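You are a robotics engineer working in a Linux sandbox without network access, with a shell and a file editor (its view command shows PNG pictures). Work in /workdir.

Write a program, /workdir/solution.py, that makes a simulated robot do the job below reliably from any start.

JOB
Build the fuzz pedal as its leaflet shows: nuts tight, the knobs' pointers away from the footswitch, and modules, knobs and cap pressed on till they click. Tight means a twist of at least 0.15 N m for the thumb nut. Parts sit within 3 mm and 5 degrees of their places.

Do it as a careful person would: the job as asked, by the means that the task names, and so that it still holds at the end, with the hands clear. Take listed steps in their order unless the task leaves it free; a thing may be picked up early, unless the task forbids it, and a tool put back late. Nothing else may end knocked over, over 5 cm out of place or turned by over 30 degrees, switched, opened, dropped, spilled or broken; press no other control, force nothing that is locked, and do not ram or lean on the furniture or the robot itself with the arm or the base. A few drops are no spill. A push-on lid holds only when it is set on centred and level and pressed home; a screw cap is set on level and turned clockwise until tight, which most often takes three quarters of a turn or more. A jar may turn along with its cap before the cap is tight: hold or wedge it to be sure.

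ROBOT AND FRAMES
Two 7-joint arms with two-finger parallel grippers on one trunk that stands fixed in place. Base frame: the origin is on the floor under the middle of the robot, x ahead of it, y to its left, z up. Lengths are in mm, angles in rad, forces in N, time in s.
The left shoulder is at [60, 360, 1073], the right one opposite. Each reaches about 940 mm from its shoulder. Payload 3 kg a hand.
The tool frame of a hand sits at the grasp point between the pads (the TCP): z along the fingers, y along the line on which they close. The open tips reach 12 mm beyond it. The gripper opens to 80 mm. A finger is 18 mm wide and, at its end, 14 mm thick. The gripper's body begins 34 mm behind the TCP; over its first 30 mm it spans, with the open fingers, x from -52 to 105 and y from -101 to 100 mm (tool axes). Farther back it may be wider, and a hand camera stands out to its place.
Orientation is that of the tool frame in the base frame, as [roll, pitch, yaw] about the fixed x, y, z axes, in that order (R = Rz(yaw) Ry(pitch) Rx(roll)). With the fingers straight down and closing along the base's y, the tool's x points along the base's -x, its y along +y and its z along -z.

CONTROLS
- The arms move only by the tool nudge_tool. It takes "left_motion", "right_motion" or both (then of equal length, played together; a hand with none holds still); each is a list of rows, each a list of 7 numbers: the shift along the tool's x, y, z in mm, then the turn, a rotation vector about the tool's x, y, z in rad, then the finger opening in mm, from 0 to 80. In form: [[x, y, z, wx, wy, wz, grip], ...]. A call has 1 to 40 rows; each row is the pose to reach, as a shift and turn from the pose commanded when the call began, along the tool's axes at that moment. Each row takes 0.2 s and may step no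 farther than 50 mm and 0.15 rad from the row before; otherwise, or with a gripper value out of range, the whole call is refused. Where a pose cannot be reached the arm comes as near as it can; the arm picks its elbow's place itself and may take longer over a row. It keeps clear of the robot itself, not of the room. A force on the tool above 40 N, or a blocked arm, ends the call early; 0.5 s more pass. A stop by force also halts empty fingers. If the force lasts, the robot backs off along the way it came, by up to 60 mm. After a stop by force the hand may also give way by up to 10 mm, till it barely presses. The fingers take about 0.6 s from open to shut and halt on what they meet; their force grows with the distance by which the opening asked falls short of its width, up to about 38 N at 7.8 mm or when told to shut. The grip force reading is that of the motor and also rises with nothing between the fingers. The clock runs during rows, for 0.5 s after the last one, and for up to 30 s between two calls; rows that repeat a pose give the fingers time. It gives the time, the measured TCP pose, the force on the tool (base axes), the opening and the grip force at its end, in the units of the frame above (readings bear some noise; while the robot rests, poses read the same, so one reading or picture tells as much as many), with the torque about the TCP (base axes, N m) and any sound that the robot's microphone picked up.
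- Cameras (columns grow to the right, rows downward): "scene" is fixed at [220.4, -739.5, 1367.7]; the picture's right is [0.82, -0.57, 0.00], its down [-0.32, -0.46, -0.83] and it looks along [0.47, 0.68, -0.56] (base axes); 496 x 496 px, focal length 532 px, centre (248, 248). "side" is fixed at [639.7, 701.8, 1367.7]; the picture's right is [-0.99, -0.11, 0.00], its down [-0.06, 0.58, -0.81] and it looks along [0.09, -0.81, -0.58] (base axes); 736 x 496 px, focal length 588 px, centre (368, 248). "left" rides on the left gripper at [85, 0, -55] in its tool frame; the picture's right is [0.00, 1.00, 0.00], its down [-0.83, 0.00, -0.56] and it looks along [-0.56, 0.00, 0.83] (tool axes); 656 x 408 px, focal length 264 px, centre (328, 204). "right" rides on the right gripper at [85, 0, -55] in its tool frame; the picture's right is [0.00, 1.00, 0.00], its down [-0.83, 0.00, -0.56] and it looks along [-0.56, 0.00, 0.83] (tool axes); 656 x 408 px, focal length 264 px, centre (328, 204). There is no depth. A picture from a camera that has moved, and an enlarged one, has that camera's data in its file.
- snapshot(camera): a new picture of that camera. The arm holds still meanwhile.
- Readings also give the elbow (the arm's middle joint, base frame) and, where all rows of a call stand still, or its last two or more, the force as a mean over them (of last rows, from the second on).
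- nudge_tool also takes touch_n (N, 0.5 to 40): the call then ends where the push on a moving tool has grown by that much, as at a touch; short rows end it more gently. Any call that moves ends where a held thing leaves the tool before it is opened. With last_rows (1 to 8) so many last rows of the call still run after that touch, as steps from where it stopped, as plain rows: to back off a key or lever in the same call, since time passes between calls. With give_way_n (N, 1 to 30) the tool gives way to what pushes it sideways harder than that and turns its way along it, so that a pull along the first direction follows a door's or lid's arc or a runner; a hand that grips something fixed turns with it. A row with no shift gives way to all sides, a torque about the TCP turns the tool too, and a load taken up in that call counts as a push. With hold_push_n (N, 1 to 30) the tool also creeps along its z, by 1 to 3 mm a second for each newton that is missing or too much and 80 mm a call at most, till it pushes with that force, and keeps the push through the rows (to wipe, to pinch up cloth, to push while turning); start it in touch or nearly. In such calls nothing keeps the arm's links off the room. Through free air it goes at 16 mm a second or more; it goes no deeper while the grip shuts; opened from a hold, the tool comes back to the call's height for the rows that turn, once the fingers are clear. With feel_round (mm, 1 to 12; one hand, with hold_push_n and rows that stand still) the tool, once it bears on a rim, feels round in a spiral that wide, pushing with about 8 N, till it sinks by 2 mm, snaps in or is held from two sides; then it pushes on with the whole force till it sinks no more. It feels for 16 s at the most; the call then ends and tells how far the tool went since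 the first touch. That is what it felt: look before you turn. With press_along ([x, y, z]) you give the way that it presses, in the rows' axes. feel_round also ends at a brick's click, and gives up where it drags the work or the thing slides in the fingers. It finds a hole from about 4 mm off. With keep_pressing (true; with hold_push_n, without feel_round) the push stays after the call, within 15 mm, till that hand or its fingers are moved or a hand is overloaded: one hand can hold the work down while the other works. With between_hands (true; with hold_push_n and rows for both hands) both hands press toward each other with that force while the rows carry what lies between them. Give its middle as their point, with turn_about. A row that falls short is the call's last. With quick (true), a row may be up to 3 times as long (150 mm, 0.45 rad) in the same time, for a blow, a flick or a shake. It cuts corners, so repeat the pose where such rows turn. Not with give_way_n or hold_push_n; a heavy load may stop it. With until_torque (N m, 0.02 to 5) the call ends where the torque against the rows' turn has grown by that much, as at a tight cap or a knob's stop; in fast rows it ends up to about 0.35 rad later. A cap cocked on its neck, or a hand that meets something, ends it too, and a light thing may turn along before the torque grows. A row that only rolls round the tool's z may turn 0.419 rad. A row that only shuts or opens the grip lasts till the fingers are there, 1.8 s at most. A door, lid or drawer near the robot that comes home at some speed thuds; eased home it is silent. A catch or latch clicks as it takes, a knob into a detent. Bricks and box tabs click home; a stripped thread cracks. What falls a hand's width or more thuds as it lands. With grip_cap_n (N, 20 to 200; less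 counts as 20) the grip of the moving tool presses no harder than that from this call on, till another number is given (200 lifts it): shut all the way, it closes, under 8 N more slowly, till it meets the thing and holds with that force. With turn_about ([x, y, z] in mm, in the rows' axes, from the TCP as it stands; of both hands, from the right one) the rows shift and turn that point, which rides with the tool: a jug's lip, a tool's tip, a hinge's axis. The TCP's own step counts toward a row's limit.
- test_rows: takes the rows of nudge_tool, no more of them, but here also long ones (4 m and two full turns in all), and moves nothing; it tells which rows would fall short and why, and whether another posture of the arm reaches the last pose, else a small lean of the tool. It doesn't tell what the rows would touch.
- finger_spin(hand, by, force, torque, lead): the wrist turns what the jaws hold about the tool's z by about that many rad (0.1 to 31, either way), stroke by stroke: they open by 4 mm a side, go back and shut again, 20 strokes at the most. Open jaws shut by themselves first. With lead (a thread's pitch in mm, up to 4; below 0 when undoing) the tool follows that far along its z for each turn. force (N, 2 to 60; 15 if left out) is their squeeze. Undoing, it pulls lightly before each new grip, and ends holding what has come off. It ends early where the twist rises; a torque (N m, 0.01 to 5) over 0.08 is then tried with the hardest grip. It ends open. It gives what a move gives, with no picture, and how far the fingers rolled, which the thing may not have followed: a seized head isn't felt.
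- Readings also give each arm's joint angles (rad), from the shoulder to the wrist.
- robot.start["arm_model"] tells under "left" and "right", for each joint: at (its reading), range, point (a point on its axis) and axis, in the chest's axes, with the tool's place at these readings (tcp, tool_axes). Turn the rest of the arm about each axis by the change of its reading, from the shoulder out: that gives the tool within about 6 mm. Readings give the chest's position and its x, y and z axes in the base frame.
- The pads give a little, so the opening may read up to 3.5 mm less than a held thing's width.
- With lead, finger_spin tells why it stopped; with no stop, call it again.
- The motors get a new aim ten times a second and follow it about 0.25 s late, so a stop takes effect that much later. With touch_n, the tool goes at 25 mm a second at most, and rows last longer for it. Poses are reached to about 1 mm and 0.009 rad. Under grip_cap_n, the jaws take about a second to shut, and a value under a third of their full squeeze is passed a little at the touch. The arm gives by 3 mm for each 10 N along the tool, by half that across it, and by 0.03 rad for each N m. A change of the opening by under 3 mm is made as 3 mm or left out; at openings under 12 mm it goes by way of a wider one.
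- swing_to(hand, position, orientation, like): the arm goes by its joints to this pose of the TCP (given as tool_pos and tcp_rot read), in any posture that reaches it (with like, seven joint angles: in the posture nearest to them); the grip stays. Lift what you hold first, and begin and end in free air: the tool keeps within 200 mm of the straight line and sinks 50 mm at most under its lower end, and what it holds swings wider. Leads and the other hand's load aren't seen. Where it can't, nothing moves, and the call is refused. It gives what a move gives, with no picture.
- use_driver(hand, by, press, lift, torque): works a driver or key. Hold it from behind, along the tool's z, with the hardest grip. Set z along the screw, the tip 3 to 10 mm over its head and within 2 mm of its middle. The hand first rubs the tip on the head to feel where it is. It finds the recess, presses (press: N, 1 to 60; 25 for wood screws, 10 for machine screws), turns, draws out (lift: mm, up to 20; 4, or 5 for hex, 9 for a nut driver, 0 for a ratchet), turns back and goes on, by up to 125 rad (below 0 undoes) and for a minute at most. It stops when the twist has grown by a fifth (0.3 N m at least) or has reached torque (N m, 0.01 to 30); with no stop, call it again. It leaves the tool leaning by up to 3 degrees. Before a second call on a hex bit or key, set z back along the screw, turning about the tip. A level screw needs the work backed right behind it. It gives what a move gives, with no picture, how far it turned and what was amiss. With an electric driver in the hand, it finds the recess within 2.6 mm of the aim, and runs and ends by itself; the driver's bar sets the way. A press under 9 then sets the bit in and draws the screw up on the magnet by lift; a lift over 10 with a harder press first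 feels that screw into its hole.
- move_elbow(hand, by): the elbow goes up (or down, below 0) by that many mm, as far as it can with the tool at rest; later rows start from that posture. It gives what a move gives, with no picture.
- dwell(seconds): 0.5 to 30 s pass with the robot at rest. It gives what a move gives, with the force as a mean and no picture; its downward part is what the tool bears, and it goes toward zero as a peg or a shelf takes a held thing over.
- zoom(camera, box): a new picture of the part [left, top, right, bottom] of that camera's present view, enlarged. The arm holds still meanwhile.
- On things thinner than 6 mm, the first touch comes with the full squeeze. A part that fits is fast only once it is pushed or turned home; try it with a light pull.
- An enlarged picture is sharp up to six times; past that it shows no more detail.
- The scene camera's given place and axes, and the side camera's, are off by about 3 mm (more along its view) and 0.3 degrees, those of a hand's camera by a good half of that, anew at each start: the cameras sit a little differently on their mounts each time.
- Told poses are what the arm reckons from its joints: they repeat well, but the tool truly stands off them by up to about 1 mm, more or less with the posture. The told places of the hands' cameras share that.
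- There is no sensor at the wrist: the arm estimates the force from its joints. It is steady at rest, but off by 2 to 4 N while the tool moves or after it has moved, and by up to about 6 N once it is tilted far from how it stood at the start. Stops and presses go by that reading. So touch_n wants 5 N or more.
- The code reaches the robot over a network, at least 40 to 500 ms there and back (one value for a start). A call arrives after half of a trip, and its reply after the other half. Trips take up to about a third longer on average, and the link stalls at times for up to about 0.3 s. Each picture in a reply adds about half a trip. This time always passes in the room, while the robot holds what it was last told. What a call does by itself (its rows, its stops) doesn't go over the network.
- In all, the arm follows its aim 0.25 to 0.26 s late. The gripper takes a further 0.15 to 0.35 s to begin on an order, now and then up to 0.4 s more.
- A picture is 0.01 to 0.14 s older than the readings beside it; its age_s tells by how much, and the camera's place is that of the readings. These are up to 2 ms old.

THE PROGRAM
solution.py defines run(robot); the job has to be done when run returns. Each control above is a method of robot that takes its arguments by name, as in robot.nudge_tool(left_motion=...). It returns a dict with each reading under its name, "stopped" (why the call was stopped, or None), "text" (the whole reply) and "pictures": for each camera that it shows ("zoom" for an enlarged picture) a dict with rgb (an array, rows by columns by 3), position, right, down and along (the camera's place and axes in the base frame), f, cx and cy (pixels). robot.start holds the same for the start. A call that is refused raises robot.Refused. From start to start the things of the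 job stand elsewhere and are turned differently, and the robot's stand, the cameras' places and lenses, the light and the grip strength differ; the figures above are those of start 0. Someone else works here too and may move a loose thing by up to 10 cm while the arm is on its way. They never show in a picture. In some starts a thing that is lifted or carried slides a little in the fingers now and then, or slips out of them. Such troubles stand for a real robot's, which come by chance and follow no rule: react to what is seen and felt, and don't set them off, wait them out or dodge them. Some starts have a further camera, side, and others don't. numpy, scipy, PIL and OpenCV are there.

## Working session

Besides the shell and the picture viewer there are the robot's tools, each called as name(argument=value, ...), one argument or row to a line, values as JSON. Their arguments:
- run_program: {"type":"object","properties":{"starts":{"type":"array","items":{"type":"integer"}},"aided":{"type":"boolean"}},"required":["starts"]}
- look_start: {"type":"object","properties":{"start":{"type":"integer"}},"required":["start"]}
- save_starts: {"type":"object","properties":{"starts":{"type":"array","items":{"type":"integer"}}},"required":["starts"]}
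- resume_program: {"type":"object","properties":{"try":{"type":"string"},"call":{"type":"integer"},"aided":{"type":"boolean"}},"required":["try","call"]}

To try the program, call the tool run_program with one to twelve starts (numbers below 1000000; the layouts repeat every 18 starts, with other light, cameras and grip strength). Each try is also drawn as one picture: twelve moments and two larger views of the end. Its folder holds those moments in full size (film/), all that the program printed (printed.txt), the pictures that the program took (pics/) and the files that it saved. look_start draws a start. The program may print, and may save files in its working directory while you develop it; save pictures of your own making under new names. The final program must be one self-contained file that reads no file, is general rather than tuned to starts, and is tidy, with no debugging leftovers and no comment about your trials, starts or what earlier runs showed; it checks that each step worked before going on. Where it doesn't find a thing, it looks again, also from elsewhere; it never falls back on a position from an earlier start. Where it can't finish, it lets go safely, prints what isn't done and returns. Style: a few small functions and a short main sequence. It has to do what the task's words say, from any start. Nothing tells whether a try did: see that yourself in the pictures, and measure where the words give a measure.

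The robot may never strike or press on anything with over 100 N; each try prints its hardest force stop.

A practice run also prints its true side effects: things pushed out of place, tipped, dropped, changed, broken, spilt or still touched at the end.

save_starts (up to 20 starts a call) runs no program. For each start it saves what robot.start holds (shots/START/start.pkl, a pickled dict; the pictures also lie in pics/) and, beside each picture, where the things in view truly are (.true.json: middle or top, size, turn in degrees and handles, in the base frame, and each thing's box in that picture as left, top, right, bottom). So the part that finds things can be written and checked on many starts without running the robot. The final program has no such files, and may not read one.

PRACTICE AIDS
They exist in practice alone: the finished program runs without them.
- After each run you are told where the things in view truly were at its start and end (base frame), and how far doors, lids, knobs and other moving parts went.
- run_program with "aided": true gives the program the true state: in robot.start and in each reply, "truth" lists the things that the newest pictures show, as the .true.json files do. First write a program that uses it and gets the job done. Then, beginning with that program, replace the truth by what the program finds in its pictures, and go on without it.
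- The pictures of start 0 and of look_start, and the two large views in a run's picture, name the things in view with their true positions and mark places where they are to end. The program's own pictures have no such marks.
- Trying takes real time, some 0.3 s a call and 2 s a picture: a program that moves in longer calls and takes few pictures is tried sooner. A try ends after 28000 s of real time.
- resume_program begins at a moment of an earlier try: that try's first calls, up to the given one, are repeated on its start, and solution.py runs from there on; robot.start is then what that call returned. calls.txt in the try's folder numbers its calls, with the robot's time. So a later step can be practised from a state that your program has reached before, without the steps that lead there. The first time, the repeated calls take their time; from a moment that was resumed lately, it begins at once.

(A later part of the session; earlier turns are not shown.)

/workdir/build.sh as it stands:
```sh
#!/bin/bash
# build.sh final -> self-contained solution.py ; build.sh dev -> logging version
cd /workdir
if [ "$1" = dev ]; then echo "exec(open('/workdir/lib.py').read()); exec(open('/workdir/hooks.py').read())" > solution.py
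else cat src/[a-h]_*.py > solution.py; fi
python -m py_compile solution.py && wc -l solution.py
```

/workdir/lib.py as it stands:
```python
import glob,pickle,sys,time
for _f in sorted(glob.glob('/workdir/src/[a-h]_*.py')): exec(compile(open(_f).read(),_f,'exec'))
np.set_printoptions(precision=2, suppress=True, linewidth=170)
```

run_program(
  starts=[153,154,155,156,157,158,159,160,161,162,163,164],
)

```text
start 153: the program ran to its end; ended at 1177 s after 622 calls; force stops 2, the hardest at 40 N; side effects: none; picture: runs/073_start153/film.png
truly, at the start (base frame, mm): nine volt battery middle [661.0, 270.0, 757.0], turned 98.0 degrees; circuit board middle [780.0, 296.0, 770.0], turned 13.0 degrees; pedal lid middle [823.0, -309.0, 767.0], turned -90.0 degrees; red clipping module middle [854.0, 97.0, 754.0], turned 66.0 degrees; yellow clipping module middle [635.0, -108.0, 754.0], turned -20.0 degrees; thumb nut middle [600.0, 272.0, 754.0], turned -46.0 degrees; thumb nut middle [759.0, -207.0, 754.0], turned -98.0 degrees; pedal knob middle [687.0, -193.0, 756.0], turned -53.0 degrees; pedal knob middle [620.0, -218.0, 756.0], turned -27.0 degrees; pedal knob middle [697.0, -453.0, 749.0], turned 180.0 degrees; footswitch cap middle [842.0, 42.0, 754.0], turned 5.0 degrees; pedal board middle [753.0, -64.0, 748.0], turned -90.0 degrees; pedal case middle [808.0, -64.0, 776.0], turned -90.0 degrees
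truly, at the end (base frame, mm): nine volt battery middle [778.0, -28.0, 763.0], turned -90.0 degrees; circuit board middle [809.0, -65.0, 782.0], turned -90.0 degrees; pedal lid middle [808.0, -64.0, 798.0], turned -90.0 degrees; red clipping module middle [823.0, -43.0, 771.0], turned -90.0 degrees; yellow clipping module middle [823.0, -85.0, 771.0], turned -90.0 degrees; thumb nut middle [810.0, -125.0, 797.0], turned -105.0 degrees; thumb nut middle [809.0, -4.0, 797.0], turned -101.0 degrees; pedal knob middle [847.0, -22.0, 801.0], turned -90.0 degrees; pedal knob middle [847.0, -64.0, 801.0], turned -89.0 degrees; pedal knob middle [847.0, -106.0, 801.0], turned -91.0 degrees; footswitch cap middle [770.0, -65.0, 801.0], turned -113.0 degrees

start 154: the program ran to its end; ended at 1300 s after 607 calls; force stops 1, the hardest at 40 N; side effects: none; picture: runs/073_start154/film.png
truly, at the start (base frame, mm): nine volt battery middle [644.0, 217.0, 757.0], turned -70.0 degrees; circuit board middle [774.0, 241.0, 770.0], turned 22.0 degrees; pedal lid middle [823.0, -359.0, 767.0], turned -90.0 degrees; red clipping module middle [646.0, -99.0, 754.0], turned 158.0 degrees; yellow clipping module middle [649.0, -154.0, 754.0], turned 2.0 degrees; thumb nut middle [671.0, -358.0, 754.0], turned 38.0 degrees; thumb nut middle [606.0, -4.0, 754.0], turned 3.0 degrees; pedal knob middle [852.0, -8.0, 756.0], turned 155.0 degrees; pedal knob middle [691.0, -193.0, 756.0], turned -22.0 degrees; pedal knob middle [717.0, -394.0, 756.0], turned 19.0 degrees; footswitch cap middle [606.0, 65.0, 754.0], turned -95.0 degrees; pedal board middle [753.0, -114.0, 748.0], turned -90.0 degrees; pedal case middle [808.0, -114.0, 776.0], turned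 -90.0 degrees
truly, at the end (base frame, mm): nine volt battery middle [778.0, -78.0, 763.0], turned -90.0 degrees; circuit board middle [808.0, -116.0, 782.0], turned -90.0 degrees; pedal lid middle [807.0, -115.0, 798.0], turned -90.0 degrees; red clipping module middle [823.0, -95.0, 771.0], turned 90.0 degrees; yellow clipping module middle [823.0, -137.0, 771.0], turned -89.0 degrees; thumb nut middle [809.0, -176.0, 797.0], turned 75.0 degrees; thumb nut middle [809.0, -55.0, 797.0], turned -55.0 degrees; pedal knob middle [846.0, -158.0, 801.0], turned -90.0 degrees; pedal knob middle [847.0, -74.0, 801.0], turned -90.0 degrees; pedal knob middle [847.0, -116.0, 801.0], turned -91.0 degrees; footswitch cap middle [770.0, -116.0, 801.0], turned -99.0 degrees

start 155: the program ran to its end; ended at 1074 s after 454 calls; force stops 0; side effects: none; picture: runs/073_start155/film.png
truly, at the start (base frame, mm): nine volt battery middle [818.0, 388.0, 757.0], turned 32.0 degrees; circuit board middle [825.0, 281.0, 778.0], turned -90.0 degrees; pedal lid middle [755.0, -180.0, 766.0], turned 7.0 degrees; red clipping module middle [637.0, 33.0, 754.0], turned -66.0 degrees; yellow clipping module middle [745.0, 267.0, 754.0], turned -160.0 degrees; thumb nut middle [614.0, 127.0, 754.0], turned -69.0 degrees; thumb nut middle [617.0, 327.0, 754.0], turned -45.0 degrees; pedal knob middle [650.0, -152.0, 756.0], turned 94.0 degrees; pedal knob middle [609.0, -24.0, 756.0], turned -147.0 degrees; pedal knob middle [693.0, -306.0, 756.0], turned -37.0 degrees; footswitch cap middle [659.0, -81.0, 754.0], turned 95.0 degrees; pedal board middle [753.0, 36.0, 748.0], turned -90.0 degrees; pedal case middle [808.0, 36.0, 776.0], turned -90.0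 degrees
truly, at the end (base frame, mm): nine volt battery middle [777.0, 74.0, 763.0], turned -90.0 degrees; circuit board middle [809.0, 35.0, 782.0], turned -90.0 degrees; pedal lid middle [807.0, 36.0, 798.0], turned -90.0 degrees; red clipping module middle [824.0, 56.0, 771.0], turned 90.0 degrees; yellow clipping module middle [824.0, 14.0, 771.0], turned -90.0 degrees; thumb nut middle [809.0, 96.0, 797.0], turned -97.0 degrees; thumb nut middle [809.0, -25.0, 797.0], turned -90.0 degrees; pedal knob middle [848.0, -7.0, 801.0], turned -91.0 degrees; pedal knob middle [848.0, 77.0, 801.0], turned -91.0 degrees; pedal knob middle [848.0, 35.0, 801.0], turned -91.0 degrees; footswitch cap middle [771.0, 35.0, 801.0], turned 99.0 degrees

start 156: the program ran to its end; ended at 1198 s after 608 calls; force stops 1, the hardest at 40 N; side effects: none; picture: runs/073_start156/film.png
truly, at the start (base frame, mm): nine volt battery middle [627.0, 233.0, 757.0], turned 57.0 degrees; circuit board middle [839.0, 177.0, 778.0], turned 53.0 degrees; pedal lid middle [823.0, -309.0, 767.0], turned -90.0 degrees; red clipping module middle [641.0, 67.0, 754.0], turned -20.0 degrees; yellow clipping module middle [615.0, 184.0, 754.0], turned 107.0 degrees; thumb nut middle [861.0, 57.0, 754.0], turned -41.0 degrees; thumb nut middle [815.0, -200.0, 754.0], turned 0.0 degrees; pedal knob middle [608.0, -29.0, 756.0], turned -137.0 degrees; pedal knob middle [663.0, -100.0, 756.0], turned -57.0 degrees; pedal knob middle [712.0, -410.0, 756.0], turned 23.0 degrees; footswitch cap middle [718.0, -147.0, 754.0], turned -123.0 degrees; pedal board middle [753.0, -64.0, 748.0], turned -90.0 degrees; pedal case middle [808.0, -64.0, 776.0], turned -90.0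 degrees
truly, at the end (base frame, mm): nine volt battery middle [777.0, -26.0, 763.0], turned -90.0 degrees; circuit board middle [808.0, -65.0, 782.0], turned -89.0 degrees; pedal lid middle [807.0, -64.0, 798.0], turned -90.0 degrees; red clipping module middle [822.0, -44.0, 771.0], turned 91.0 degrees; yellow clipping module middle [822.0, -86.0, 771.0], turned -89.0 degrees; thumb nut middle [809.0, -125.0, 797.0], turned 166.0 degrees; thumb nut middle [808.0, -4.0, 797.0], turned -23.0 degrees; pedal knob middle [846.0, -65.0, 801.0], turned -90.0 degrees; pedal knob middle [846.0, -23.0, 801.0], turned -89.0 degrees; pedal knob middle [847.0, -107.0, 801.0], turned -89.0 degrees; footswitch cap middle [769.0, -66.0, 801.0], turned -93.0 degrees

start 157: the program ran to its end; ended at 1116 s after 511 calls; force stops 0; side effects: none; picture: runs/073_start157/film.png
truly, at the start (base frame, mm): nine volt battery middle [688.0, 335.0, 757.0], turned -1.0 degrees; circuit board middle [828.0, 248.0, 778.0], turned 163.0 degrees; pedal lid middle [823.0, -259.0, 767.0], turned -90.0 degrees; red clipping module middle [607.0, 19.0, 754.0], turned -17.0 degrees; yellow clipping module middle [615.0, -87.0, 754.0], turned 73.0 degrees; thumb nut middle [689.0, -164.0, 754.0], turned -161.0 degrees; thumb nut middle [805.0, -144.0, 754.0], turned -174.0 degrees; pedal knob middle [716.0, -118.0, 756.0], turned 6.0 degrees; pedal knob middle [663.0, -268.0, 756.0], turned 85.0 degrees; pedal knob middle [733.0, -318.0, 756.0], turned -90.0 degrees; footswitch cap middle [600.0, -212.0, 754.0], turned 126.0 degrees; pedal board middle [753.0, -14.0, 748.0], turned -90.0 degrees; pedal case middle [808.0, -14.0, 776.0], turned -90.0 degrees
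truly, at the end (base frame, mm): nine volt battery middle [777.0, 23.0, 763.0], turned -90.0 degrees; circuit board middle [809.0, -14.0, 782.0], turned -90.0 degrees; pedal lid middle [807.0, -14.0, 798.0], turned -90.0 degrees; red clipping module middle [823.0, 7.0, 771.0], turned -90.0 degrees; yellow clipping module middle [823.0, -35.0, 771.0], turned -90.0 degrees; thumb nut middle [809.0, 46.0, 797.0], turned -166.0 degrees; thumb nut middle [809.0, -75.0, 797.0], turned 154.0 degrees; pedal knob middle [847.0, -14.0, 801.0], turned -89.0 degrees; pedal knob middle [847.0, -56.0, 801.0], turned -89.0 degrees; pedal knob middle [847.0, 28.0, 801.0], turned -89.0 degrees; footswitch cap middle [770.0, -14.0, 801.0], turned 128.0 degrees

start 158: the program ran to its end; ended at 1156 s after 583 calls; force stops 0; side effects: none; picture: runs/073_start158/film.png
truly, at the start (base frame, mm): nine volt battery middle [677.0, 290.0, 757.0], turned -16.0 degrees; circuit board middle [765.0, 392.0, 770.0], turned -93.0 degrees; pedal lid middle [823.0, -209.0, 767.0], turned -90.0 degrees; red clipping module middle [604.0, 61.0, 754.0], turned 155.0 degrees; yellow clipping module middle [632.0, 177.0, 754.0], turned -30.0 degrees; thumb nut middle [636.0, -100.0, 754.0], turned 163.0 degrees; thumb nut middle [608.0, -37.0, 754.0], turned -105.0 degrees; pedal knob middle [681.0, -82.0, 756.0], turned 73.0 degrees; pedal knob middle [799.0, -87.0, 756.0], turned 151.0 degrees; pedal knob middle [647.0, -287.0, 756.0], turned 143.0 degrees; footswitch cap middle [677.0, -167.0, 754.0], turned 39.0 degrees
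truly, at the end (base frame, mm): nine volt battery middle [777.0, 74.0, 763.0], turned -90.0 degrees; circuit board middle [808.0, 36.0, 782.0], turned -90.0 degrees; pedal lid middle [807.0, 36.0, 798.0], turned -90.0 degrees; red clipping module middle [823.0, 57.0, 771.0], turned 90.0 degrees; yellow clipping module middle [823.0, 15.0, 771.0], turned 90.0 degrees; thumb nut middle [809.0, -24.0, 797.0], turned 125.0 degrees; thumb nut middle [809.0, 97.0, 797.0], turned -130.0 degrees; pedal knob middle [847.0, -6.0, 801.0], turned -91.0 degrees; pedal knob middle [847.0, 36.0, 801.0], turned -89.0 degrees; pedal knob middle [847.0, 78.0, 801.0], turned -90.0 degrees; footswitch cap middle [770.0, 36.0, 801.0], turned 64.0 degrees

start 159: the program ran to its end; ended at 1166 s after 608 calls; force stops 1, the hardest at 40 N; side effects: none; picture: runs/073_start159/film.png
truly, at the start (base frame, mm): nine volt battery middle [760.0, 367.0, 757.0], turned -94.0 degrees; circuit board middle [879.0, 382.0, 777.0], turned -102.0 degrees; pedal lid middle [793.0, -99.0, 765.0], turned 177.0 degrees; red clipping module middle [770.0, 302.0, 754.0], turned 140.0 degrees; yellow clipping module middle [859.0, 249.0, 754.0], turned -8.0 degrees; thumb nut middle [660.0, 72.0, 754.0], turned 136.0 degrees; thumb nut middle [697.0, -4.0, 754.0], turned -18.0 degrees; pedal knob middle [606.0, 110.0, 756.0], turned -138.0 degrees; pedal knob middle [659.0, -67.0, 756.0], turned 54.0 degrees; pedal knob middle [768.0, -247.0, 756.0], turned -94.0 degrees; footswitch cap middle [617.0, -129.0, 754.0], turned -177.0 degrees; pedal board middle [753.0, 86.0, 748.0], turned -90.0 degrees
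truly, at the end (base frame, mm): nine volt battery middle [777.0, 122.0, 763.0], turned -90.0 degrees; circuit board middle [808.0, 84.0, 782.0], turned -90.0 degrees; pedal lid middle [807.0, 85.0, 798.0], turned -90.0 degrees; red clipping module middle [822.0, 105.0, 771.0], turned 90.0 degrees; yellow clipping module middle [822.0, 63.0, 771.0], turned -90.0 degrees; thumb nut middle [809.0, 24.0, 797.0], turned 97.0 degrees; thumb nut middle [809.0, 145.0, 797.0], turned 43.0 degrees; pedal knob middle [846.0, 126.0, 801.0], turned -91.0 degrees; pedal knob middle [846.0, 42.0, 801.0], turned -91.0 degrees; pedal knob middle [846.0, 84.0, 801.0], turned -91.0 degrees; footswitch cap middle [769.0, 84.0, 801.0], turned -151.0 degrees

start 160: the program ran to its end; ended at 928 s after 478 calls; force stops 0; side effects: none; picture: runs/073_start160/film.png
truly, at the start (base frame, mm): nine volt battery middle [677.0, 204.0, 757.0], turned 133.0 degrees; circuit board middle [797.0, 270.0, 770.0], turned 130.0 degrees; pedal lid middle [823.0, -319.0, 767.0], turned 127.0 degrees; red clipping module middle [612.0, 152.0, 754.0], turned -91.0 degrees; yellow clipping module middle [848.0, 96.0, 754.0], turned -90.0 degrees; thumb nut middle [705.0, -280.0, 754.0], turned -3.0 degrees; thumb nut middle [785.0, -180.0, 754.0], turned -167.0 degrees; pedal knob middle [604.0, 7.0, 756.0], turned -59.0 degrees; pedal knob middle [647.0, -245.0, 756.0], turned -101.0 degrees; pedal knob middle [659.0, -381.0, 756.0], turned 170.0 degrees; footswitch cap middle [598.0, -157.0, 754.0], turned 127.0 degrees; pedal board middle [753.0, -64.0, 748.0], turned -90.0 degrees; pedal case middle [808.0, -64.0, 776.0], turned -90.0 degrees
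truly, at the end (base frame, mm): nine volt battery middle [776.0, -28.0, 763.0], turned -90.0 degrees; circuit board middle [808.0, -65.0, 782.0], turned -90.0 degrees; pedal lid middle [807.0, -65.0, 798.0], turned -90.0 degrees; red clipping module middle [823.0, -45.0, 771.0], turned -91.0 degrees; yellow clipping module middle [822.0, -87.0, 771.0], turned -91.0 degrees; thumb nut middle [809.0, -5.0, 797.0], turned -19.0 degrees; thumb nut middle [809.0, -126.0, 797.0], turned 170.0 degrees; pedal knob middle [846.0, -108.0, 801.0], turned -91.0 degrees; pedal knob middle [847.0, -24.0, 801.0], turned -90.0 degrees; pedal knob middle [846.0, -66.0, 801.0], turned -90.0 degrees; footswitch cap middle [769.0, -65.0, 801.0], turned 150.0 degrees

start 161: the program ran to its end; ended at 1420 s after 636 calls; force stops 2, the hardest at 40 N; side effects: none; picture: runs/073_start161/film.png
truly, at the start (base frame, mm): nine volt battery middle [720.0, 295.0, 757.0], turned -89.0 degrees; circuit board middle [864.0, 326.0, 777.0], turned 104.0 degrees; pedal lid middle [837.0, -147.0, 765.0], turned 2.0 degrees; red clipping module middle [613.0, 263.0, 754.0], turned 47.0 degrees; yellow clipping module middle [607.0, -93.0, 754.0], turned -15.0 degrees; thumb nut middle [621.0, 338.0, 754.0], turned 79.0 degrees; thumb nut middle [660.0, -195.0, 754.0], turned 76.0 degrees; pedal knob middle [618.0, -307.0, 756.0], turned 143.0 degrees; pedal knob middle [608.0, -135.0, 756.0], turned 44.0 degrees; pedal knob middle [739.0, -324.0, 756.0], turned 135.0 degrees; footswitch cap middle [617.0, 15.0, 754.0], turned 98.0 degrees; pedal board middle [753.0, 36.0, 748.0], turned -90.0 degrees; pedal case middle [808.0, 36.0, 776.0], turned -90.0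 degrees
truly, at the end (base frame, mm): nine volt battery middle [777.0, 73.0, 763.0], turned -90.0 degrees; circuit board middle [808.0, 36.0, 782.0], turned -90.0 degrees; pedal lid middle [807.0, 36.0, 798.0], turned -90.0 degrees; red clipping module middle [822.0, 57.0, 771.0], turned 90.0 degrees; yellow clipping module middle [822.0, 15.0, 771.0], turned -90.0 degrees; thumb nut middle [809.0, -25.0, 797.0], turned 25.0 degrees; thumb nut middle [808.0, 96.0, 797.0], turned 65.0 degrees; pedal knob middle [846.0, 36.0, 801.0], turned -90.0 degrees; pedal knob middle [846.0, 78.0, 801.0], turned -90.0 degrees; pedal knob middle [846.0, -6.0, 801.0], turned -90.0 degrees; footswitch cap middle [769.0, 35.0, 801.0], turned 136.0 degrees

start 162: the program ran to its end; ended at 957 s after 500 calls; force stops 0; side effects: none; picture: runs/073_start162/film.png
truly, at the start (base frame, mm): nine volt battery middle [709.0, 253.0, 757.0], turned 131.0 degrees; circuit board middle [882.0, 211.0, 774.0], turned 151.0 degrees; pedal lid middle [879.0, -302.0, 765.0], turned 85.0 degrees; red clipping module middle [639.0, 119.0, 754.0], turned -80.0 degrees; yellow clipping module middle [719.0, -163.0, 754.0], turned 115.0 degrees; thumb nut middle [609.0, -64.0, 754.0], turned -122.0 degrees; thumb nut middle [705.0, -345.0, 754.0], turned -27.0 degrees; pedal knob middle [633.0, -171.0, 756.0], turned -54.0 degrees; pedal knob middle [773.0, -227.0, 756.0], turned 81.0 degrees; pedal knob middle [737.0, -481.0, 756.0], turned -42.0 degrees; footswitch cap middle [621.0, -1.0, 754.0], turned 114.0 degrees; pedal board middle [753.0, -114.0, 748.0], turned -90.0 degrees; pedal case middle [808.0, -114.0, 776.0], turned -90.0 degrees
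truly, at the end (base frame, mm): nine volt battery middle [778.0, -78.0, 763.0], turned -90.0 degrees; circuit board middle [809.0, -115.0, 782.0], turned -90.0 degrees; pedal lid middle [807.0, -115.0, 798.0], turned -90.0 degrees; red clipping module middle [824.0, -94.0, 771.0], turned 90.0 degrees; yellow clipping module middle [824.0, -136.0, 771.0], turned -90.0 degrees; thumb nut middle [810.0, -176.0, 797.0], turned -167.0 degrees; thumb nut middle [810.0, -55.0, 797.0], turned -55.0 degrees; pedal knob middle [848.0, -73.0, 801.0], turned -90.0 degrees; pedal knob middle [848.0, -115.0, 801.0], turned -90.0 degrees; pedal knob middle [847.0, -157.0, 801.0], turned -91.0 degrees; footswitch cap middle [771.0, -115.0, 801.0], turned 23.0 degrees

start 163: the program ran to its end; ended at 884 s after 417 calls; force stops 0; side effects: none; picture: runs/073_start163/film.png
truly, at the start (base frame, mm): nine volt battery middle [652.0, 292.0, 757.0], turned -128.0 degrees; circuit board middle [812.0, 210.0, 778.0], turned 107.0 degrees; pedal lid middle [854.0, -290.0, 767.0], turned -91.0 degrees; red clipping module middle [606.0, 246.0, 754.0], turned -172.0 degrees; yellow clipping module middle [699.0, -183.0, 754.0], turned -77.0 degrees; thumb nut middle [605.0, -15.0, 754.0], turned -54.0 degrees; thumb nut middle [619.0, -246.0, 754.0], turned -98.0 degrees; pedal knob middle [796.0, -165.0, 756.0], turned 73.0 degrees; pedal knob middle [618.0, -207.0, 756.0], turned -15.0 degrees; pedal knob middle [777.0, -423.0, 756.0], turned 122.0 degrees; footswitch cap middle [723.0, -317.0, 754.0], turned -147.0 degrees; pedal board middle [753.0, -64.0, 748.0], turned -90.0 degrees; pedal case middle [808.0, -64.0, 776.0], turned -90.0 degrees
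truly, at the end (base frame, mm): nine volt battery middle [776.0, -27.0, 763.0], turned -90.0 degrees; circuit board middle [808.0, -64.0, 782.0], turned -91.0 degrees; pedal lid middle [807.0, -64.0, 798.0], turned -90.0 degrees; red clipping module middle [823.0, -43.0, 771.0], turned -91.0 degrees; yellow clipping module middle [822.0, -85.0, 771.0], turned -91.0 degrees; thumb nut middle [808.0, -4.0, 797.0], turned -70.0 degrees; thumb nut middle [807.0, -125.0, 797.0], turned -100.0 degrees; pedal knob middle [846.0, -107.0, 801.0], turned -90.0 degrees; pedal knob middle [847.0, -23.0, 801.0], turned -91.0 degrees; pedal knob middle [846.0, -65.0, 801.0], turned -89.0 degrees; footswitch cap middle [769.0, -64.0, 801.0], turned -123.0 degrees

start 164: the program ran to its end; ended at 1178 s after 497 calls; force stops 1, the hardest at 40 N; side effects: none; picture: runs/073_start164/film.png
truly, at the start (base frame, mm): nine volt battery middle [641.0, 305.0, 757.0], turned 154.0 degrees; circuit board middle [788.0, 346.0, 770.0], turned 110.0 degrees; pedal lid middle [823.0, -259.0, 767.0], turned -90.0 degrees; red clipping module middle [635.0, 156.0, 754.0], turned -32.0 degrees; yellow clipping module middle [751.0, 203.0, 754.0], turned 68.0 degrees; thumb nut middle [684.0, -250.0, 754.0], turned 94.0 degrees; thumb nut middle [620.0, -59.0, 754.0], turned 123.0 degrees; pedal knob middle [610.0, -124.0, 756.0], turned -173.0 degrees; pedal knob middle [719.0, -140.0, 756.0], turned 162.0 degrees; pedal knob middle [734.0, -379.0, 756.0], turned -146.0 degrees; footswitch cap middle [612.0, -351.0, 754.0], turned -56.0 degrees; pedal board middle [753.0, -14.0, 748.0], turned -90.0 degrees; pedal case middle [808.0, -14.0, 776.0],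 turned -90.0 degrees
truly, at the end (base frame, mm): nine volt battery middle [777.0, 23.0, 763.0], turned -90.0 degrees; circuit board middle [809.0, -16.0, 782.0], turned -90.0 degrees; pedal lid middle [808.0, -14.0, 798.0], turned -90.0 degrees; red clipping module middle [823.0, 5.0, 771.0], turned 92.0 degrees; yellow clipping module middle [823.0, -37.0, 771.0], turned 90.0 degrees; thumb nut middle [809.0, -76.0, 797.0], turned 80.0 degrees; thumb nut middle [809.0, 45.0, 797.0], turned 77.0 degrees; pedal knob middle [847.0, -15.0, 801.0], turned -90.0 degrees; pedal knob middle [848.0, -57.0, 801.0], turned -89.0 degrees; pedal knob middle [847.0, 27.0, 801.0], turned -89.0 degrees; footswitch cap middle [770.0, -16.0, 801.0], turned -37.0 degrees
```

```bash
cd /workdir; for d in runs/073_*; do echo "$d printed=$(wc -c < $d/printed.txt) snapshots=$(grep -c snapshot $d/calls.txt) left-tool=$(grep -ci 'left the\|slip\|dropp\|thud' $d/calls.txt)"; done; ls runs/073_start161; head -5 runs/073_start161/calls.txt | cut -c1-300
```

```text
runs/073_start153 printed=0 snapshots=6 left-tool=0
runs/073_start154 printed=0 snapshots=8 left-tool=0
runs/073_start155 printed=0 snapshots=4 left-tool=0
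runs/073_start156 printed=0 snapshots=6 left-tool=0
runs/073_start157 printed=0 snapshots=2 left-tool=0
runs/073_start158 printed=0 snapshots=4 left-tool=0
runs/073_start159 printed=0 snapshots=4 left-tool=0
runs/073_start160 printed=0 snapshots=2 left-tool=0
runs/073_start161 printed=0 snapshots=6 left-tool=0
runs/073_start162 printed=0 snapshots=2 left-tool=0
runs/073_start163 printed=0 snapshots=2 left-tool=0
runs/073_start164 printed=0 snapshots=2 left-tool=0
calls.txt
film
film.png
pics
printed.txt
solution.py
1 4.8 s nudge_tool
2 7.7 s nudge_tool
3 8.1 s zoom
4 9.4 s snapshot
5 10.1 s zoom
```

View /workdir/runs/073_start161/film.png

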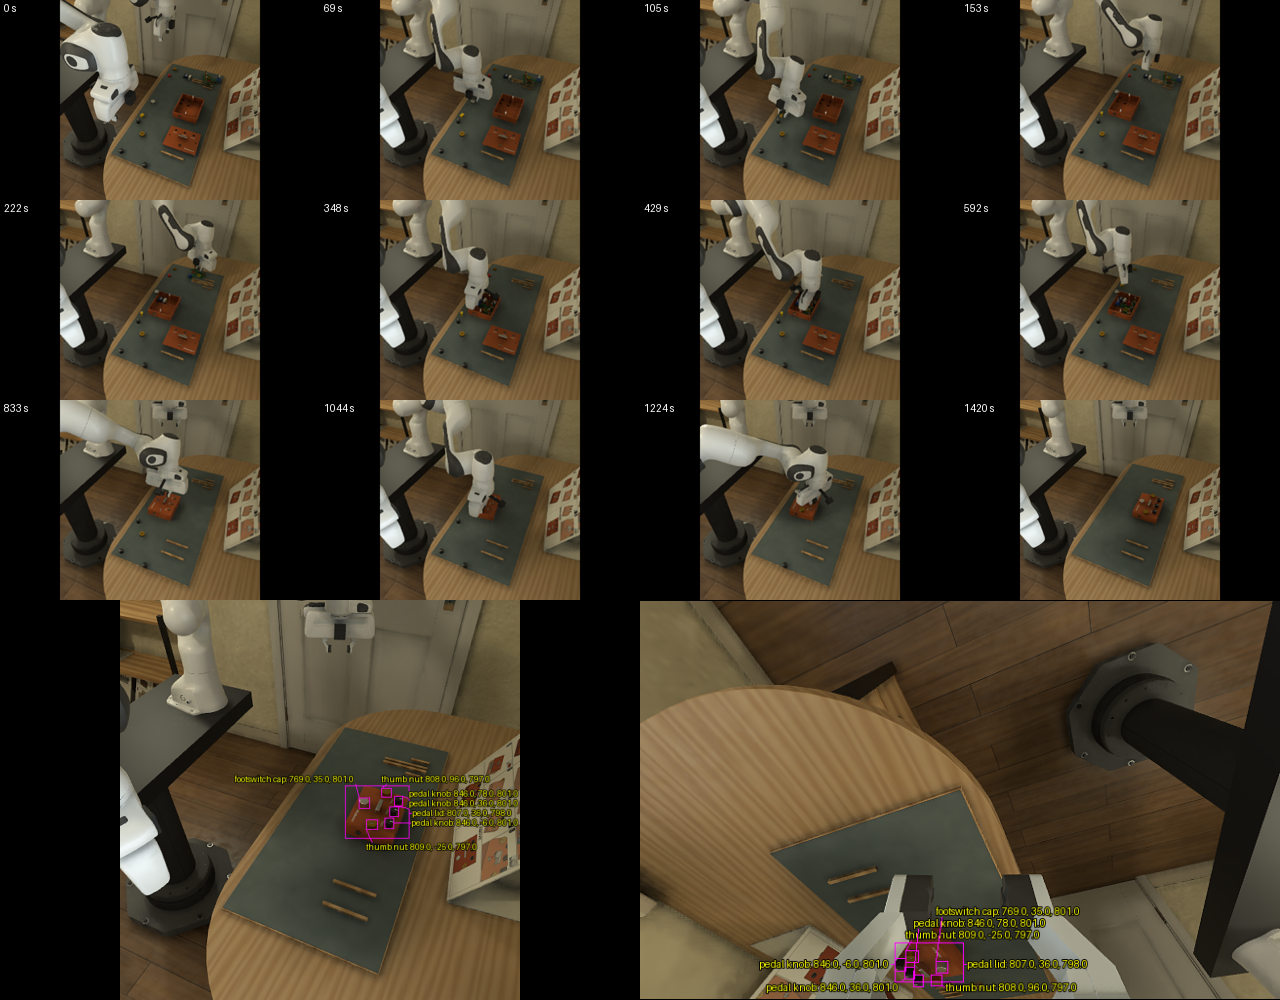

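```bash
cd /workdir; cat picof.py; cat mont.py; for s in 153 154 155 156 158 159 161; do echo "== $s"; awk '{printf "%s:%s ", $1, substr($4,1,2)} END{print ""}' runs/073_start$s/calls.txt | grep -oP '(\S+ ){22}\d+:sn ' | awk 'NR%1==0'; done; ls runs/073_start161/pics | head -8
```

```text
import sys,glob,os
def picof(run,call):
    calls=[l.split() for l in open(f'runs/{run}/calls.txt')]
    idx=[int(c[0]) for c in calls if c[-1] in('zoom','snapshot')]
    pics=[p for p in sorted(glob.glob(f'runs/{run}/pics/*.png')) if not os.path.basename(p).startswith('000')]
    assert len(idx)==len(pics),(len(idx),len(pics))
    return pics[idx.index(call)]
if __name__=='__main__':
    for a in sys.argv[2:]:
        s,c=a.split(':'); print(picof(f'{sys.argv[1]}_start{s}',int(c)))
import sys
from PIL import Image
def mont(out,files,cols,scale=1.0):
    ims=[Image.open(f).convert('RGB') for f in files]
    if scale!=1: ims=[i.resize((int(i.width*scale),int(i.height*scale)),Image.LANCZOS) for i in ims]
    w=max(i.width for i in ims); h=max(i.height for i in ims)
    rows=(len(ims)+cols-1)//cols
    M=Image.new('RGB',(w*cols,h*rows))
    for i,im in enumerate(ims): M.paste(im,((i%cols)*w,(i//cols)*h))
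    M.save(out)
if __name__=='__main__':
    mont(sys.argv[1],sys.argv[4:],int(sys.argv[2]),float(sys.argv[3]))
== 153
468:nu 469:nu 470:zo 471:zo 472:nu 473:nu 474:nu 475:nu 476:nu 477:nu 478:zo 479:zo 480:nu 481:nu 482:nu 483:zo 484:nu 485:zo 486:nu 487:nu 488:nu 489:nu 490:sn 
493:zo 494:zo 495:nu 496:sn 497:zo 498:zo 499:zo 500:zo 501:nu 502:nu 503:zo 504:nu 505:zo 506:nu 507:nu 508:nu 509:sn 510:zo 511:zo 512:zo 513:zo 514:nu 515:sn 
== 154
60:nu 61:zo 62:nu 63:nu 64:nu 65:zo 66:nu 67:nu 68:zo 69:nu 70:nu 71:nu 72:zo 73:nu 74:nu 75:nu 76:nu 77:nu 78:nu 79:nu 80:nu 81:nu 82:sn 
243:nu 244:nu 245:nu 246:nu 247:nu 248:zo 249:nu 250:nu 251:zo 252:nu 253:nu 254:nu 255:zo 256:nu 257:nu 258:nu 259:nu 260:nu 261:nu 262:nu 263:nu 264:nu 265:sn 
317:nu 318:nu 319:nu 320:nu 321:zo 322:zo 323:nu 324:zo 325:nu 326:nu 327:zo 328:nu 329:nu 330:nu 331:zo 332:nu 333:nu 334:nu 335:nu 336:nu 337:nu 338:nu 339:sn 
== 155
110:nu 111:zo 112:zo 113:nu 114:nu 115:zo 116:zo 117:nu 118:nu 119:nu 120:nu 121:nu 122:nu 123:nu 124:nu 125:zo 126:nu 127:zo 128:nu 129:nu 130:nu 131:nu 132:sn 
== 156
127:nu 128:nu 129:nu 130:nu 131:zo 132:zo 133:nu 134:zo 135:nu 136:nu 137:zo 138:nu 139:nu 140:nu 141:zo 142:nu 143:nu 144:nu 145:nu 146:nu 147:nu 148:nu 149:sn 
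202:nu 203:nu 204:nu 205:nu 206:nu 207:nu 208:zo 209:nu 210:nu 211:zo 212:nu 213:nu 214:nu 215:zo 216:nu 217:nu 218:nu 219:nu 220:nu 221:nu 222:nu 223:nu 224:sn 
== 158
258:nu 259:nu 260:nu 261:nu 262:zo 263:zo 264:nu 265:zo 266:nu 267:nu 268:zo 269:nu 270:nu 271:nu 272:zo 273:nu 274:nu 275:nu 276:nu 277:nu 278:nu 279:nu 280:sn 
== 159
500:nu 501:nu 502:nu 503:nu 504:zo 505:zo 506:nu 507:nu 508:nu 509:nu 510:nu 511:nu 512:zo 513:zo 514:nu 515:zo 516:nu 517:zo 518:nu 519:nu 520:nu 521:nu 522:sn 
== 161
98:nu 99:nu 100:nu 101:nu 102:nu 103:nu 104:zo 105:nu 106:nu 107:zo 108:nu 109:nu 110:nu 111:zo 112:nu 113:nu 114:nu 115:nu 116:nu 117:nu 118:nu 119:nu 120:sn 
334:nu 335:nu 336:zo 337:zo 338:nu 339:nu 340:zo 341:zo 342:nu 343:nu 344:nu 345:nu 346:nu 347:zo 348:zo 349:nu 350:nu 351:nu 352:nu 353:nu 354:nu 355:nu 356:sn 
000_left.json
000_left.png
000_right.json
000_right.png
000_scene.json
000_scene.png
000_side.json
000_side.png
```

```bash
cd /workdir; python mont.py v/a.jpg 4 0.5 $(python picof.py 073 154:72 154:255 154:331 156:141 156:215 158:272 161:111 161:348 153:485 153:505 155:127 159:517); for s in 154:72:82 154:255:265 154:331:339 156:141:149 156:215:224 158:272:280 161:111:120 161:348:356; do IFS=: read a b c <<< $s; echo "$a: $(awk -v b=$b -v c=$c '$1>=b && $1<=c {if(p)printf "%s:%.1f ", $1, $2-p; p=$2}' runs/073_start$a/calls.txt)"; done
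```

```text
154: 73:2.1 74:1.4 75:1.2 76:1.6 77:1.9 78:1.6 79:1.6 80:4.8 81:2.9 82:0.2 
154: 256:2.3 257:1.8 258:1.2 259:1.5 260:2.0 261:1.6 262:1.5 263:4.9 264:1.6 265:0.2 
154: 332:1.9 333:1.2 334:1.6 335:2.0 336:1.6 337:1.6 338:4.0 339:0.2 
156: 142:1.6 143:1.1 144:1.5 145:1.8 146:1.4 147:1.4 148:2.9 149:0.1 
156: 216:2.1 217:1.3 218:1.1 219:1.5 220:1.8 221:1.4 222:1.4 223:5.0 224:0.2 
158: 273:2.0 274:1.1 275:1.5 276:1.8 277:1.4 278:1.4 279:4.4 280:0.1 
161: 112:3.8 113:1.5 114:1.4 115:1.8 116:2.1 117:1.7 118:2.0 119:3.1 120:0.4 
161: 349:1.8 350:3.5 351:1.6 352:2.1 353:1.5 354:1.8 355:2.6 356:0.4 
```

View /workdir/v/a.jpg

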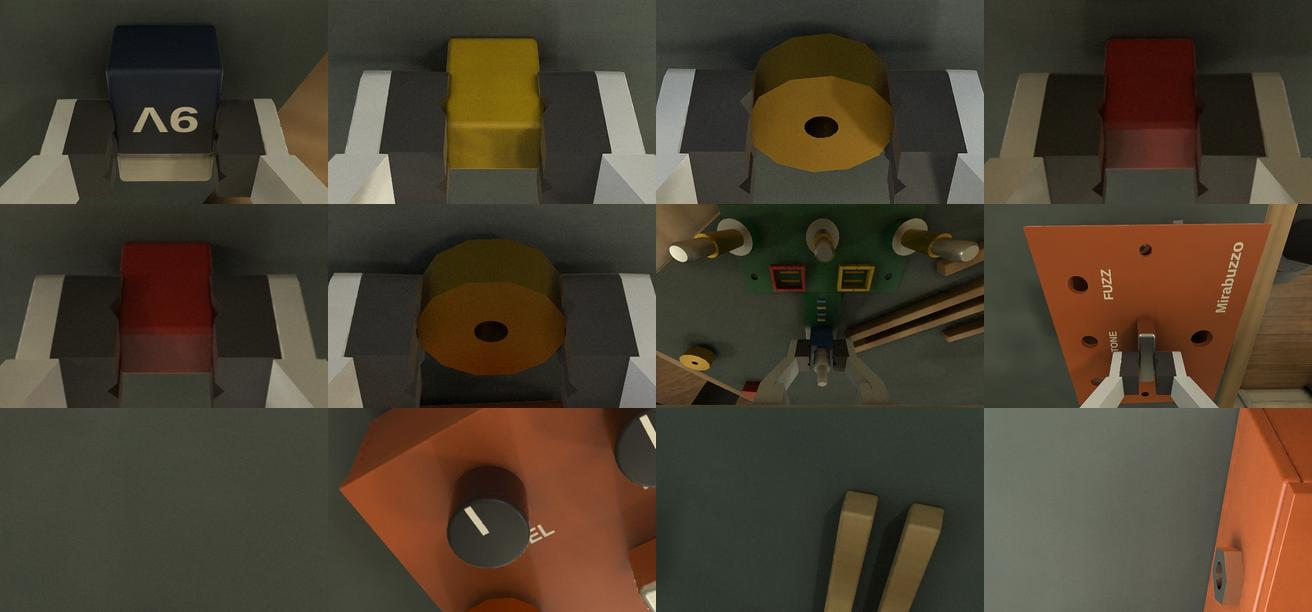

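```bash
cd /workdir; cat > solution.py <<'E'
def run(robot):
    print(robot.start.get("stopped")); print(robot.start["text"][:400])
E
```

```text
(no output)
```

resume_program(
  try="073_start154",
  call=74,
)

```text
start 154: the program ran to its end; ended at 165 s after 0 calls; force stops 0; side effects: none; picture: runs/074_start154/film.png
truly, at the start (base frame, mm): nine volt battery middle [644.0, 217.0, 757.0], turned -70.0 degrees; circuit board middle [774.0, 241.0, 770.0], turned 22.0 degrees; pedal lid middle [823.0, -359.0, 767.0], turned -90.0 degrees; red clipping module middle [646.0, -99.0, 754.0], turned 158.0 degrees; yellow clipping module middle [649.0, -154.0, 754.0], turned 2.0 degrees; thumb nut middle [671.0, -358.0, 754.0], turned 38.0 degrees; thumb nut middle [606.0, -4.0, 754.0], turned 3.0 degrees; pedal knob middle [852.0, -8.0, 756.0], turned 155.0 degrees; pedal knob middle [691.0, -193.0, 756.0], turned -22.0 degrees; pedal knob middle [717.0, -394.0, 756.0], turned 19.0 degrees; footswitch cap middle [606.0, 65.0, 754.0], turned -95.0 degrees; pedal board middle [753.0, -114.0, 748.0], turned -90.0 degrees; pedal case middle [808.0, -114.0, 776.0], turned -90.0 degrees
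truly, at the end (base frame, mm): nine volt battery middle [649.0, 153.0, 757.0], turned -79.0 degrees; circuit board middle [774.0, 241.0, 770.0], turned 22.0 degrees; pedal lid middle [823.0, -359.0, 767.0], turned -90.0 degrees; red clipping module middle [606.0, -187.0, 757.0], turned 120.0 degrees; yellow clipping module middle [648.0, -159.0, 754.0], turned -27.0 degrees; thumb nut middle [671.0, -358.0, 754.0], turned 38.0 degrees; thumb nut middle [606.0, -4.0, 754.0], turned 3.0 degrees; pedal knob middle [852.0, -8.0, 756.0], turned 155.0 degrees; pedal knob middle [691.0, -193.0, 756.0], turned -22.0 degrees; pedal knob middle [717.0, -394.0, 756.0], turned 19.0 degrees; footswitch cap middle [606.0, 65.0, 754.0], turned -95.0 degrees; pedal case middle [690.0, 23.0, 776.0], turned -90.0 degrees; pedal board middle [753.0, -114.0, 748.0], turned -90.0 degrees
stopped in row 4 (left hand): the held thing left the tool; the commanded pose is now the measured one
time_s: 165.1
left_tool_pos: [655.5, 86.9, 820.5]
left_tcp_rot: [3.134, 0.009, -3.079]
left_wrist_force: [1.5, 0.6, -1.2]
left_ft_torque: [-0.07, 0.13, 0.07]
left_finger_gap: 0.0
left_grip_force: 32.7
left_joint angles: [0.476, 0.663, -0.049, 1.792, 0.031, 0.684, 0.476]
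left_elbow: [292.0, 245.1, 1271.1]
right_tool_pos: [539.8, -429.2, 1001.1]
right_tcp_rot: [3.14, -0.004, -1.944]
right_wrist_forc
```

resume_program(
  try="073_start156",
  call=142,
)

```text
start 156: the program ran to its end; ended at 276 s after 0 calls; force stops 0; side effects: none; picture: runs/075_start156/film.png
truly, at the start (base frame, mm): nine volt battery middle [627.0, 233.0, 757.0], turned 57.0 degrees; circuit board middle [839.0, 177.0, 778.0], turned 53.0 degrees; pedal lid middle [823.0, -309.0, 767.0], turned -90.0 degrees; red clipping module middle [641.0, 67.0, 754.0], turned -20.0 degrees; yellow clipping module middle [615.0, 184.0, 754.0], turned 107.0 degrees; thumb nut middle [861.0, 57.0, 754.0], turned -41.0 degrees; thumb nut middle [815.0, -200.0, 754.0], turned 0.0 degrees; pedal knob middle [608.0, -29.0, 756.0], turned -137.0 degrees; pedal knob middle [663.0, -100.0, 756.0], turned -57.0 degrees; pedal knob middle [712.0, -410.0, 756.0], turned 23.0 degrees; footswitch cap middle [718.0, -147.0, 754.0], turned -123.0 degrees; pedal board middle [753.0, -64.0, 748.0], turned -90.0 degrees; pedal case middle [808.0, -64.0, 776.0], turned -90.0 degrees
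truly, at the end (base frame, mm): nine volt battery middle [660.0, 60.0, 763.0], turned -91.0 degrees; circuit board middle [692.0, 22.0, 782.0], turned -90.0 degrees; pedal lid middle [823.0, -309.0, 767.0], turned -90.0 degrees; red clipping module middle [680.0, 252.0, 757.0], turned 120.0 degrees; yellow clipping module middle [600.0, 151.0, 757.0], turned -120.0 degrees; thumb nut middle [861.0, 57.0, 754.0], turned -41.0 degrees; thumb nut middle [815.0, -200.0, 754.0], turned 0.0 degrees; pedal knob middle [608.0, -29.0, 756.0], turned -137.0 degrees; pedal knob middle [663.0, -100.0, 756.0], turned -57.0 degrees; pedal knob middle [712.0, -410.0, 756.0], turned 23.0 degrees; footswitch cap middle [718.0, -147.0, 754.0], turned -123.0 degrees; pedal case middle [690.0, 22.0, 776.0], turned -91.0 degrees; pedal board middle [753.0, -64.0, 748.0], turned -90.0 degrees
stopped in row 5 (left hand): the held thing left the tool; the commanded pose is now the measured one
time_s: 275.4
left_tool_pos: [678.6, 252.9, 829.4]
left_tcp_rot: [3.138, -0.005, 0.515]
left_wrist_force: [0.6, -0.6, -1.6]
left_ft_torque: [0.15, -0.03, 0.03]
left_finger_gap: 0.0
left_grip_force: 35.0
left_joint angles: [-0.038, 0.59, 0.216, 1.916, -0.201, 0.649, -2.325]
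left_elbow: [302.8, 351.9, 1291.0]
right_tool_pos: [540.6, -428.4, 1001.9]
right_tcp_rot: [3.141, 0.0, -1.941]
right_wrist_for
```

resume_program(
  try="073_start161",
  call=112,
)

```text
start 161: the program ran to its end; ended at 248 s after 0 calls; force stops 0; side effects: fz circuit is still touched; picture: runs/076_start161/film.png
truly, at the start (base frame, mm): nine volt battery middle [720.0, 295.0, 757.0], turned -89.0 degrees; circuit board middle [864.0, 326.0, 777.0], turned 104.0 degrees; pedal lid middle [837.0, -147.0, 765.0], turned 2.0 degrees; red clipping module middle [613.0, 263.0, 754.0], turned 47.0 degrees; yellow clipping module middle [607.0, -93.0, 754.0], turned -15.0 degrees; thumb nut middle [621.0, 338.0, 754.0], turned 79.0 degrees; thumb nut middle [660.0, -195.0, 754.0], turned 76.0 degrees; pedal knob middle [618.0, -307.0, 756.0], turned 143.0 degrees; pedal knob middle [608.0, -135.0, 756.0], turned 44.0 degrees; pedal knob middle [739.0, -324.0, 756.0], turned 135.0 degrees; footswitch cap middle [617.0, 15.0, 754.0], turned 98.0 degrees; pedal board middle [753.0, 36.0, 748.0], turned -90.0 degrees; pedal case middle [808.0, 36.0, 776.0], turned -90.0 degrees
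truly, at the end (base frame, mm): nine volt battery middle [660.0, 40.0, 763.0], turned -90.0 degrees; circuit board middle [754.0, 335.0, 833.0], turned -30.0 degrees; pedal lid middle [837.0, -146.0, 764.0], turned 1.0 degrees; red clipping module middle [613.0, 263.0, 754.0], turned 47.0 degrees; yellow clipping module middle [602.0, -87.0, 757.0], turned -60.0 degrees; thumb nut middle [621.0, 338.0, 754.0], turned 79.0 degrees; thumb nut middle [660.0, -195.0, 754.0], turned 76.0 degrees; pedal knob middle [618.0, -307.0, 756.0], turned 143.0 degrees; pedal knob middle [608.0, -135.0, 756.0], turned 44.0 degrees; pedal knob middle [739.0, -324.0, 756.0], turned 135.0 degrees; footswitch cap middle [604.0, 95.0, 754.0], turned 130.0 degrees; pedal board middle [753.0, 36.0, 748.0], turned -90.0 degrees; pedal case middle [689.0, 3.0, 776.0], turned -90.0 degrees; pedal leaflet middle [1093.0, 93.0, 873.0], turned -85.0 degrees
None
time_s: 248.2
left_tool_pos: [735.2, 301.2, 837.6]
left_tcp_rot: [3.136, 0.005, 1.045]
left_wrist_force: [0.8, -1.2, -1.9]
left_mean force: [0.67, -1.18, -1.62]
left_ft_torque: [0.1, 0.1, -0.07]
left_finger_gap: 17.4
left_grip_force: 33.1
left_joint angles: [0.105, 0.688, -0.021, 1.691, 0.03, 0.761, -2.03]
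left_elbow: [323.0, 333.9, 1265.1]
right_tool_pos: [539.4, -429.6, 1000.9]
right_tcp_rot: [-
```

```bash
cd /workdir; ./build.sh final; cmp solution.py solution_073.py && echo same; python -c "print([(s,s%18) for s in [165,166,167,168,169,170,20001,30010,40019,50028,60037,70046]])"
```

```text
1669 solution.py
same
[(165, 3), (166, 4), (167, 5), (168, 6), (169, 7), (170, 8), (20001, 3), (30010, 4), (40019, 5), (50028, 6), (60037, 7), (70046, 8)]
```

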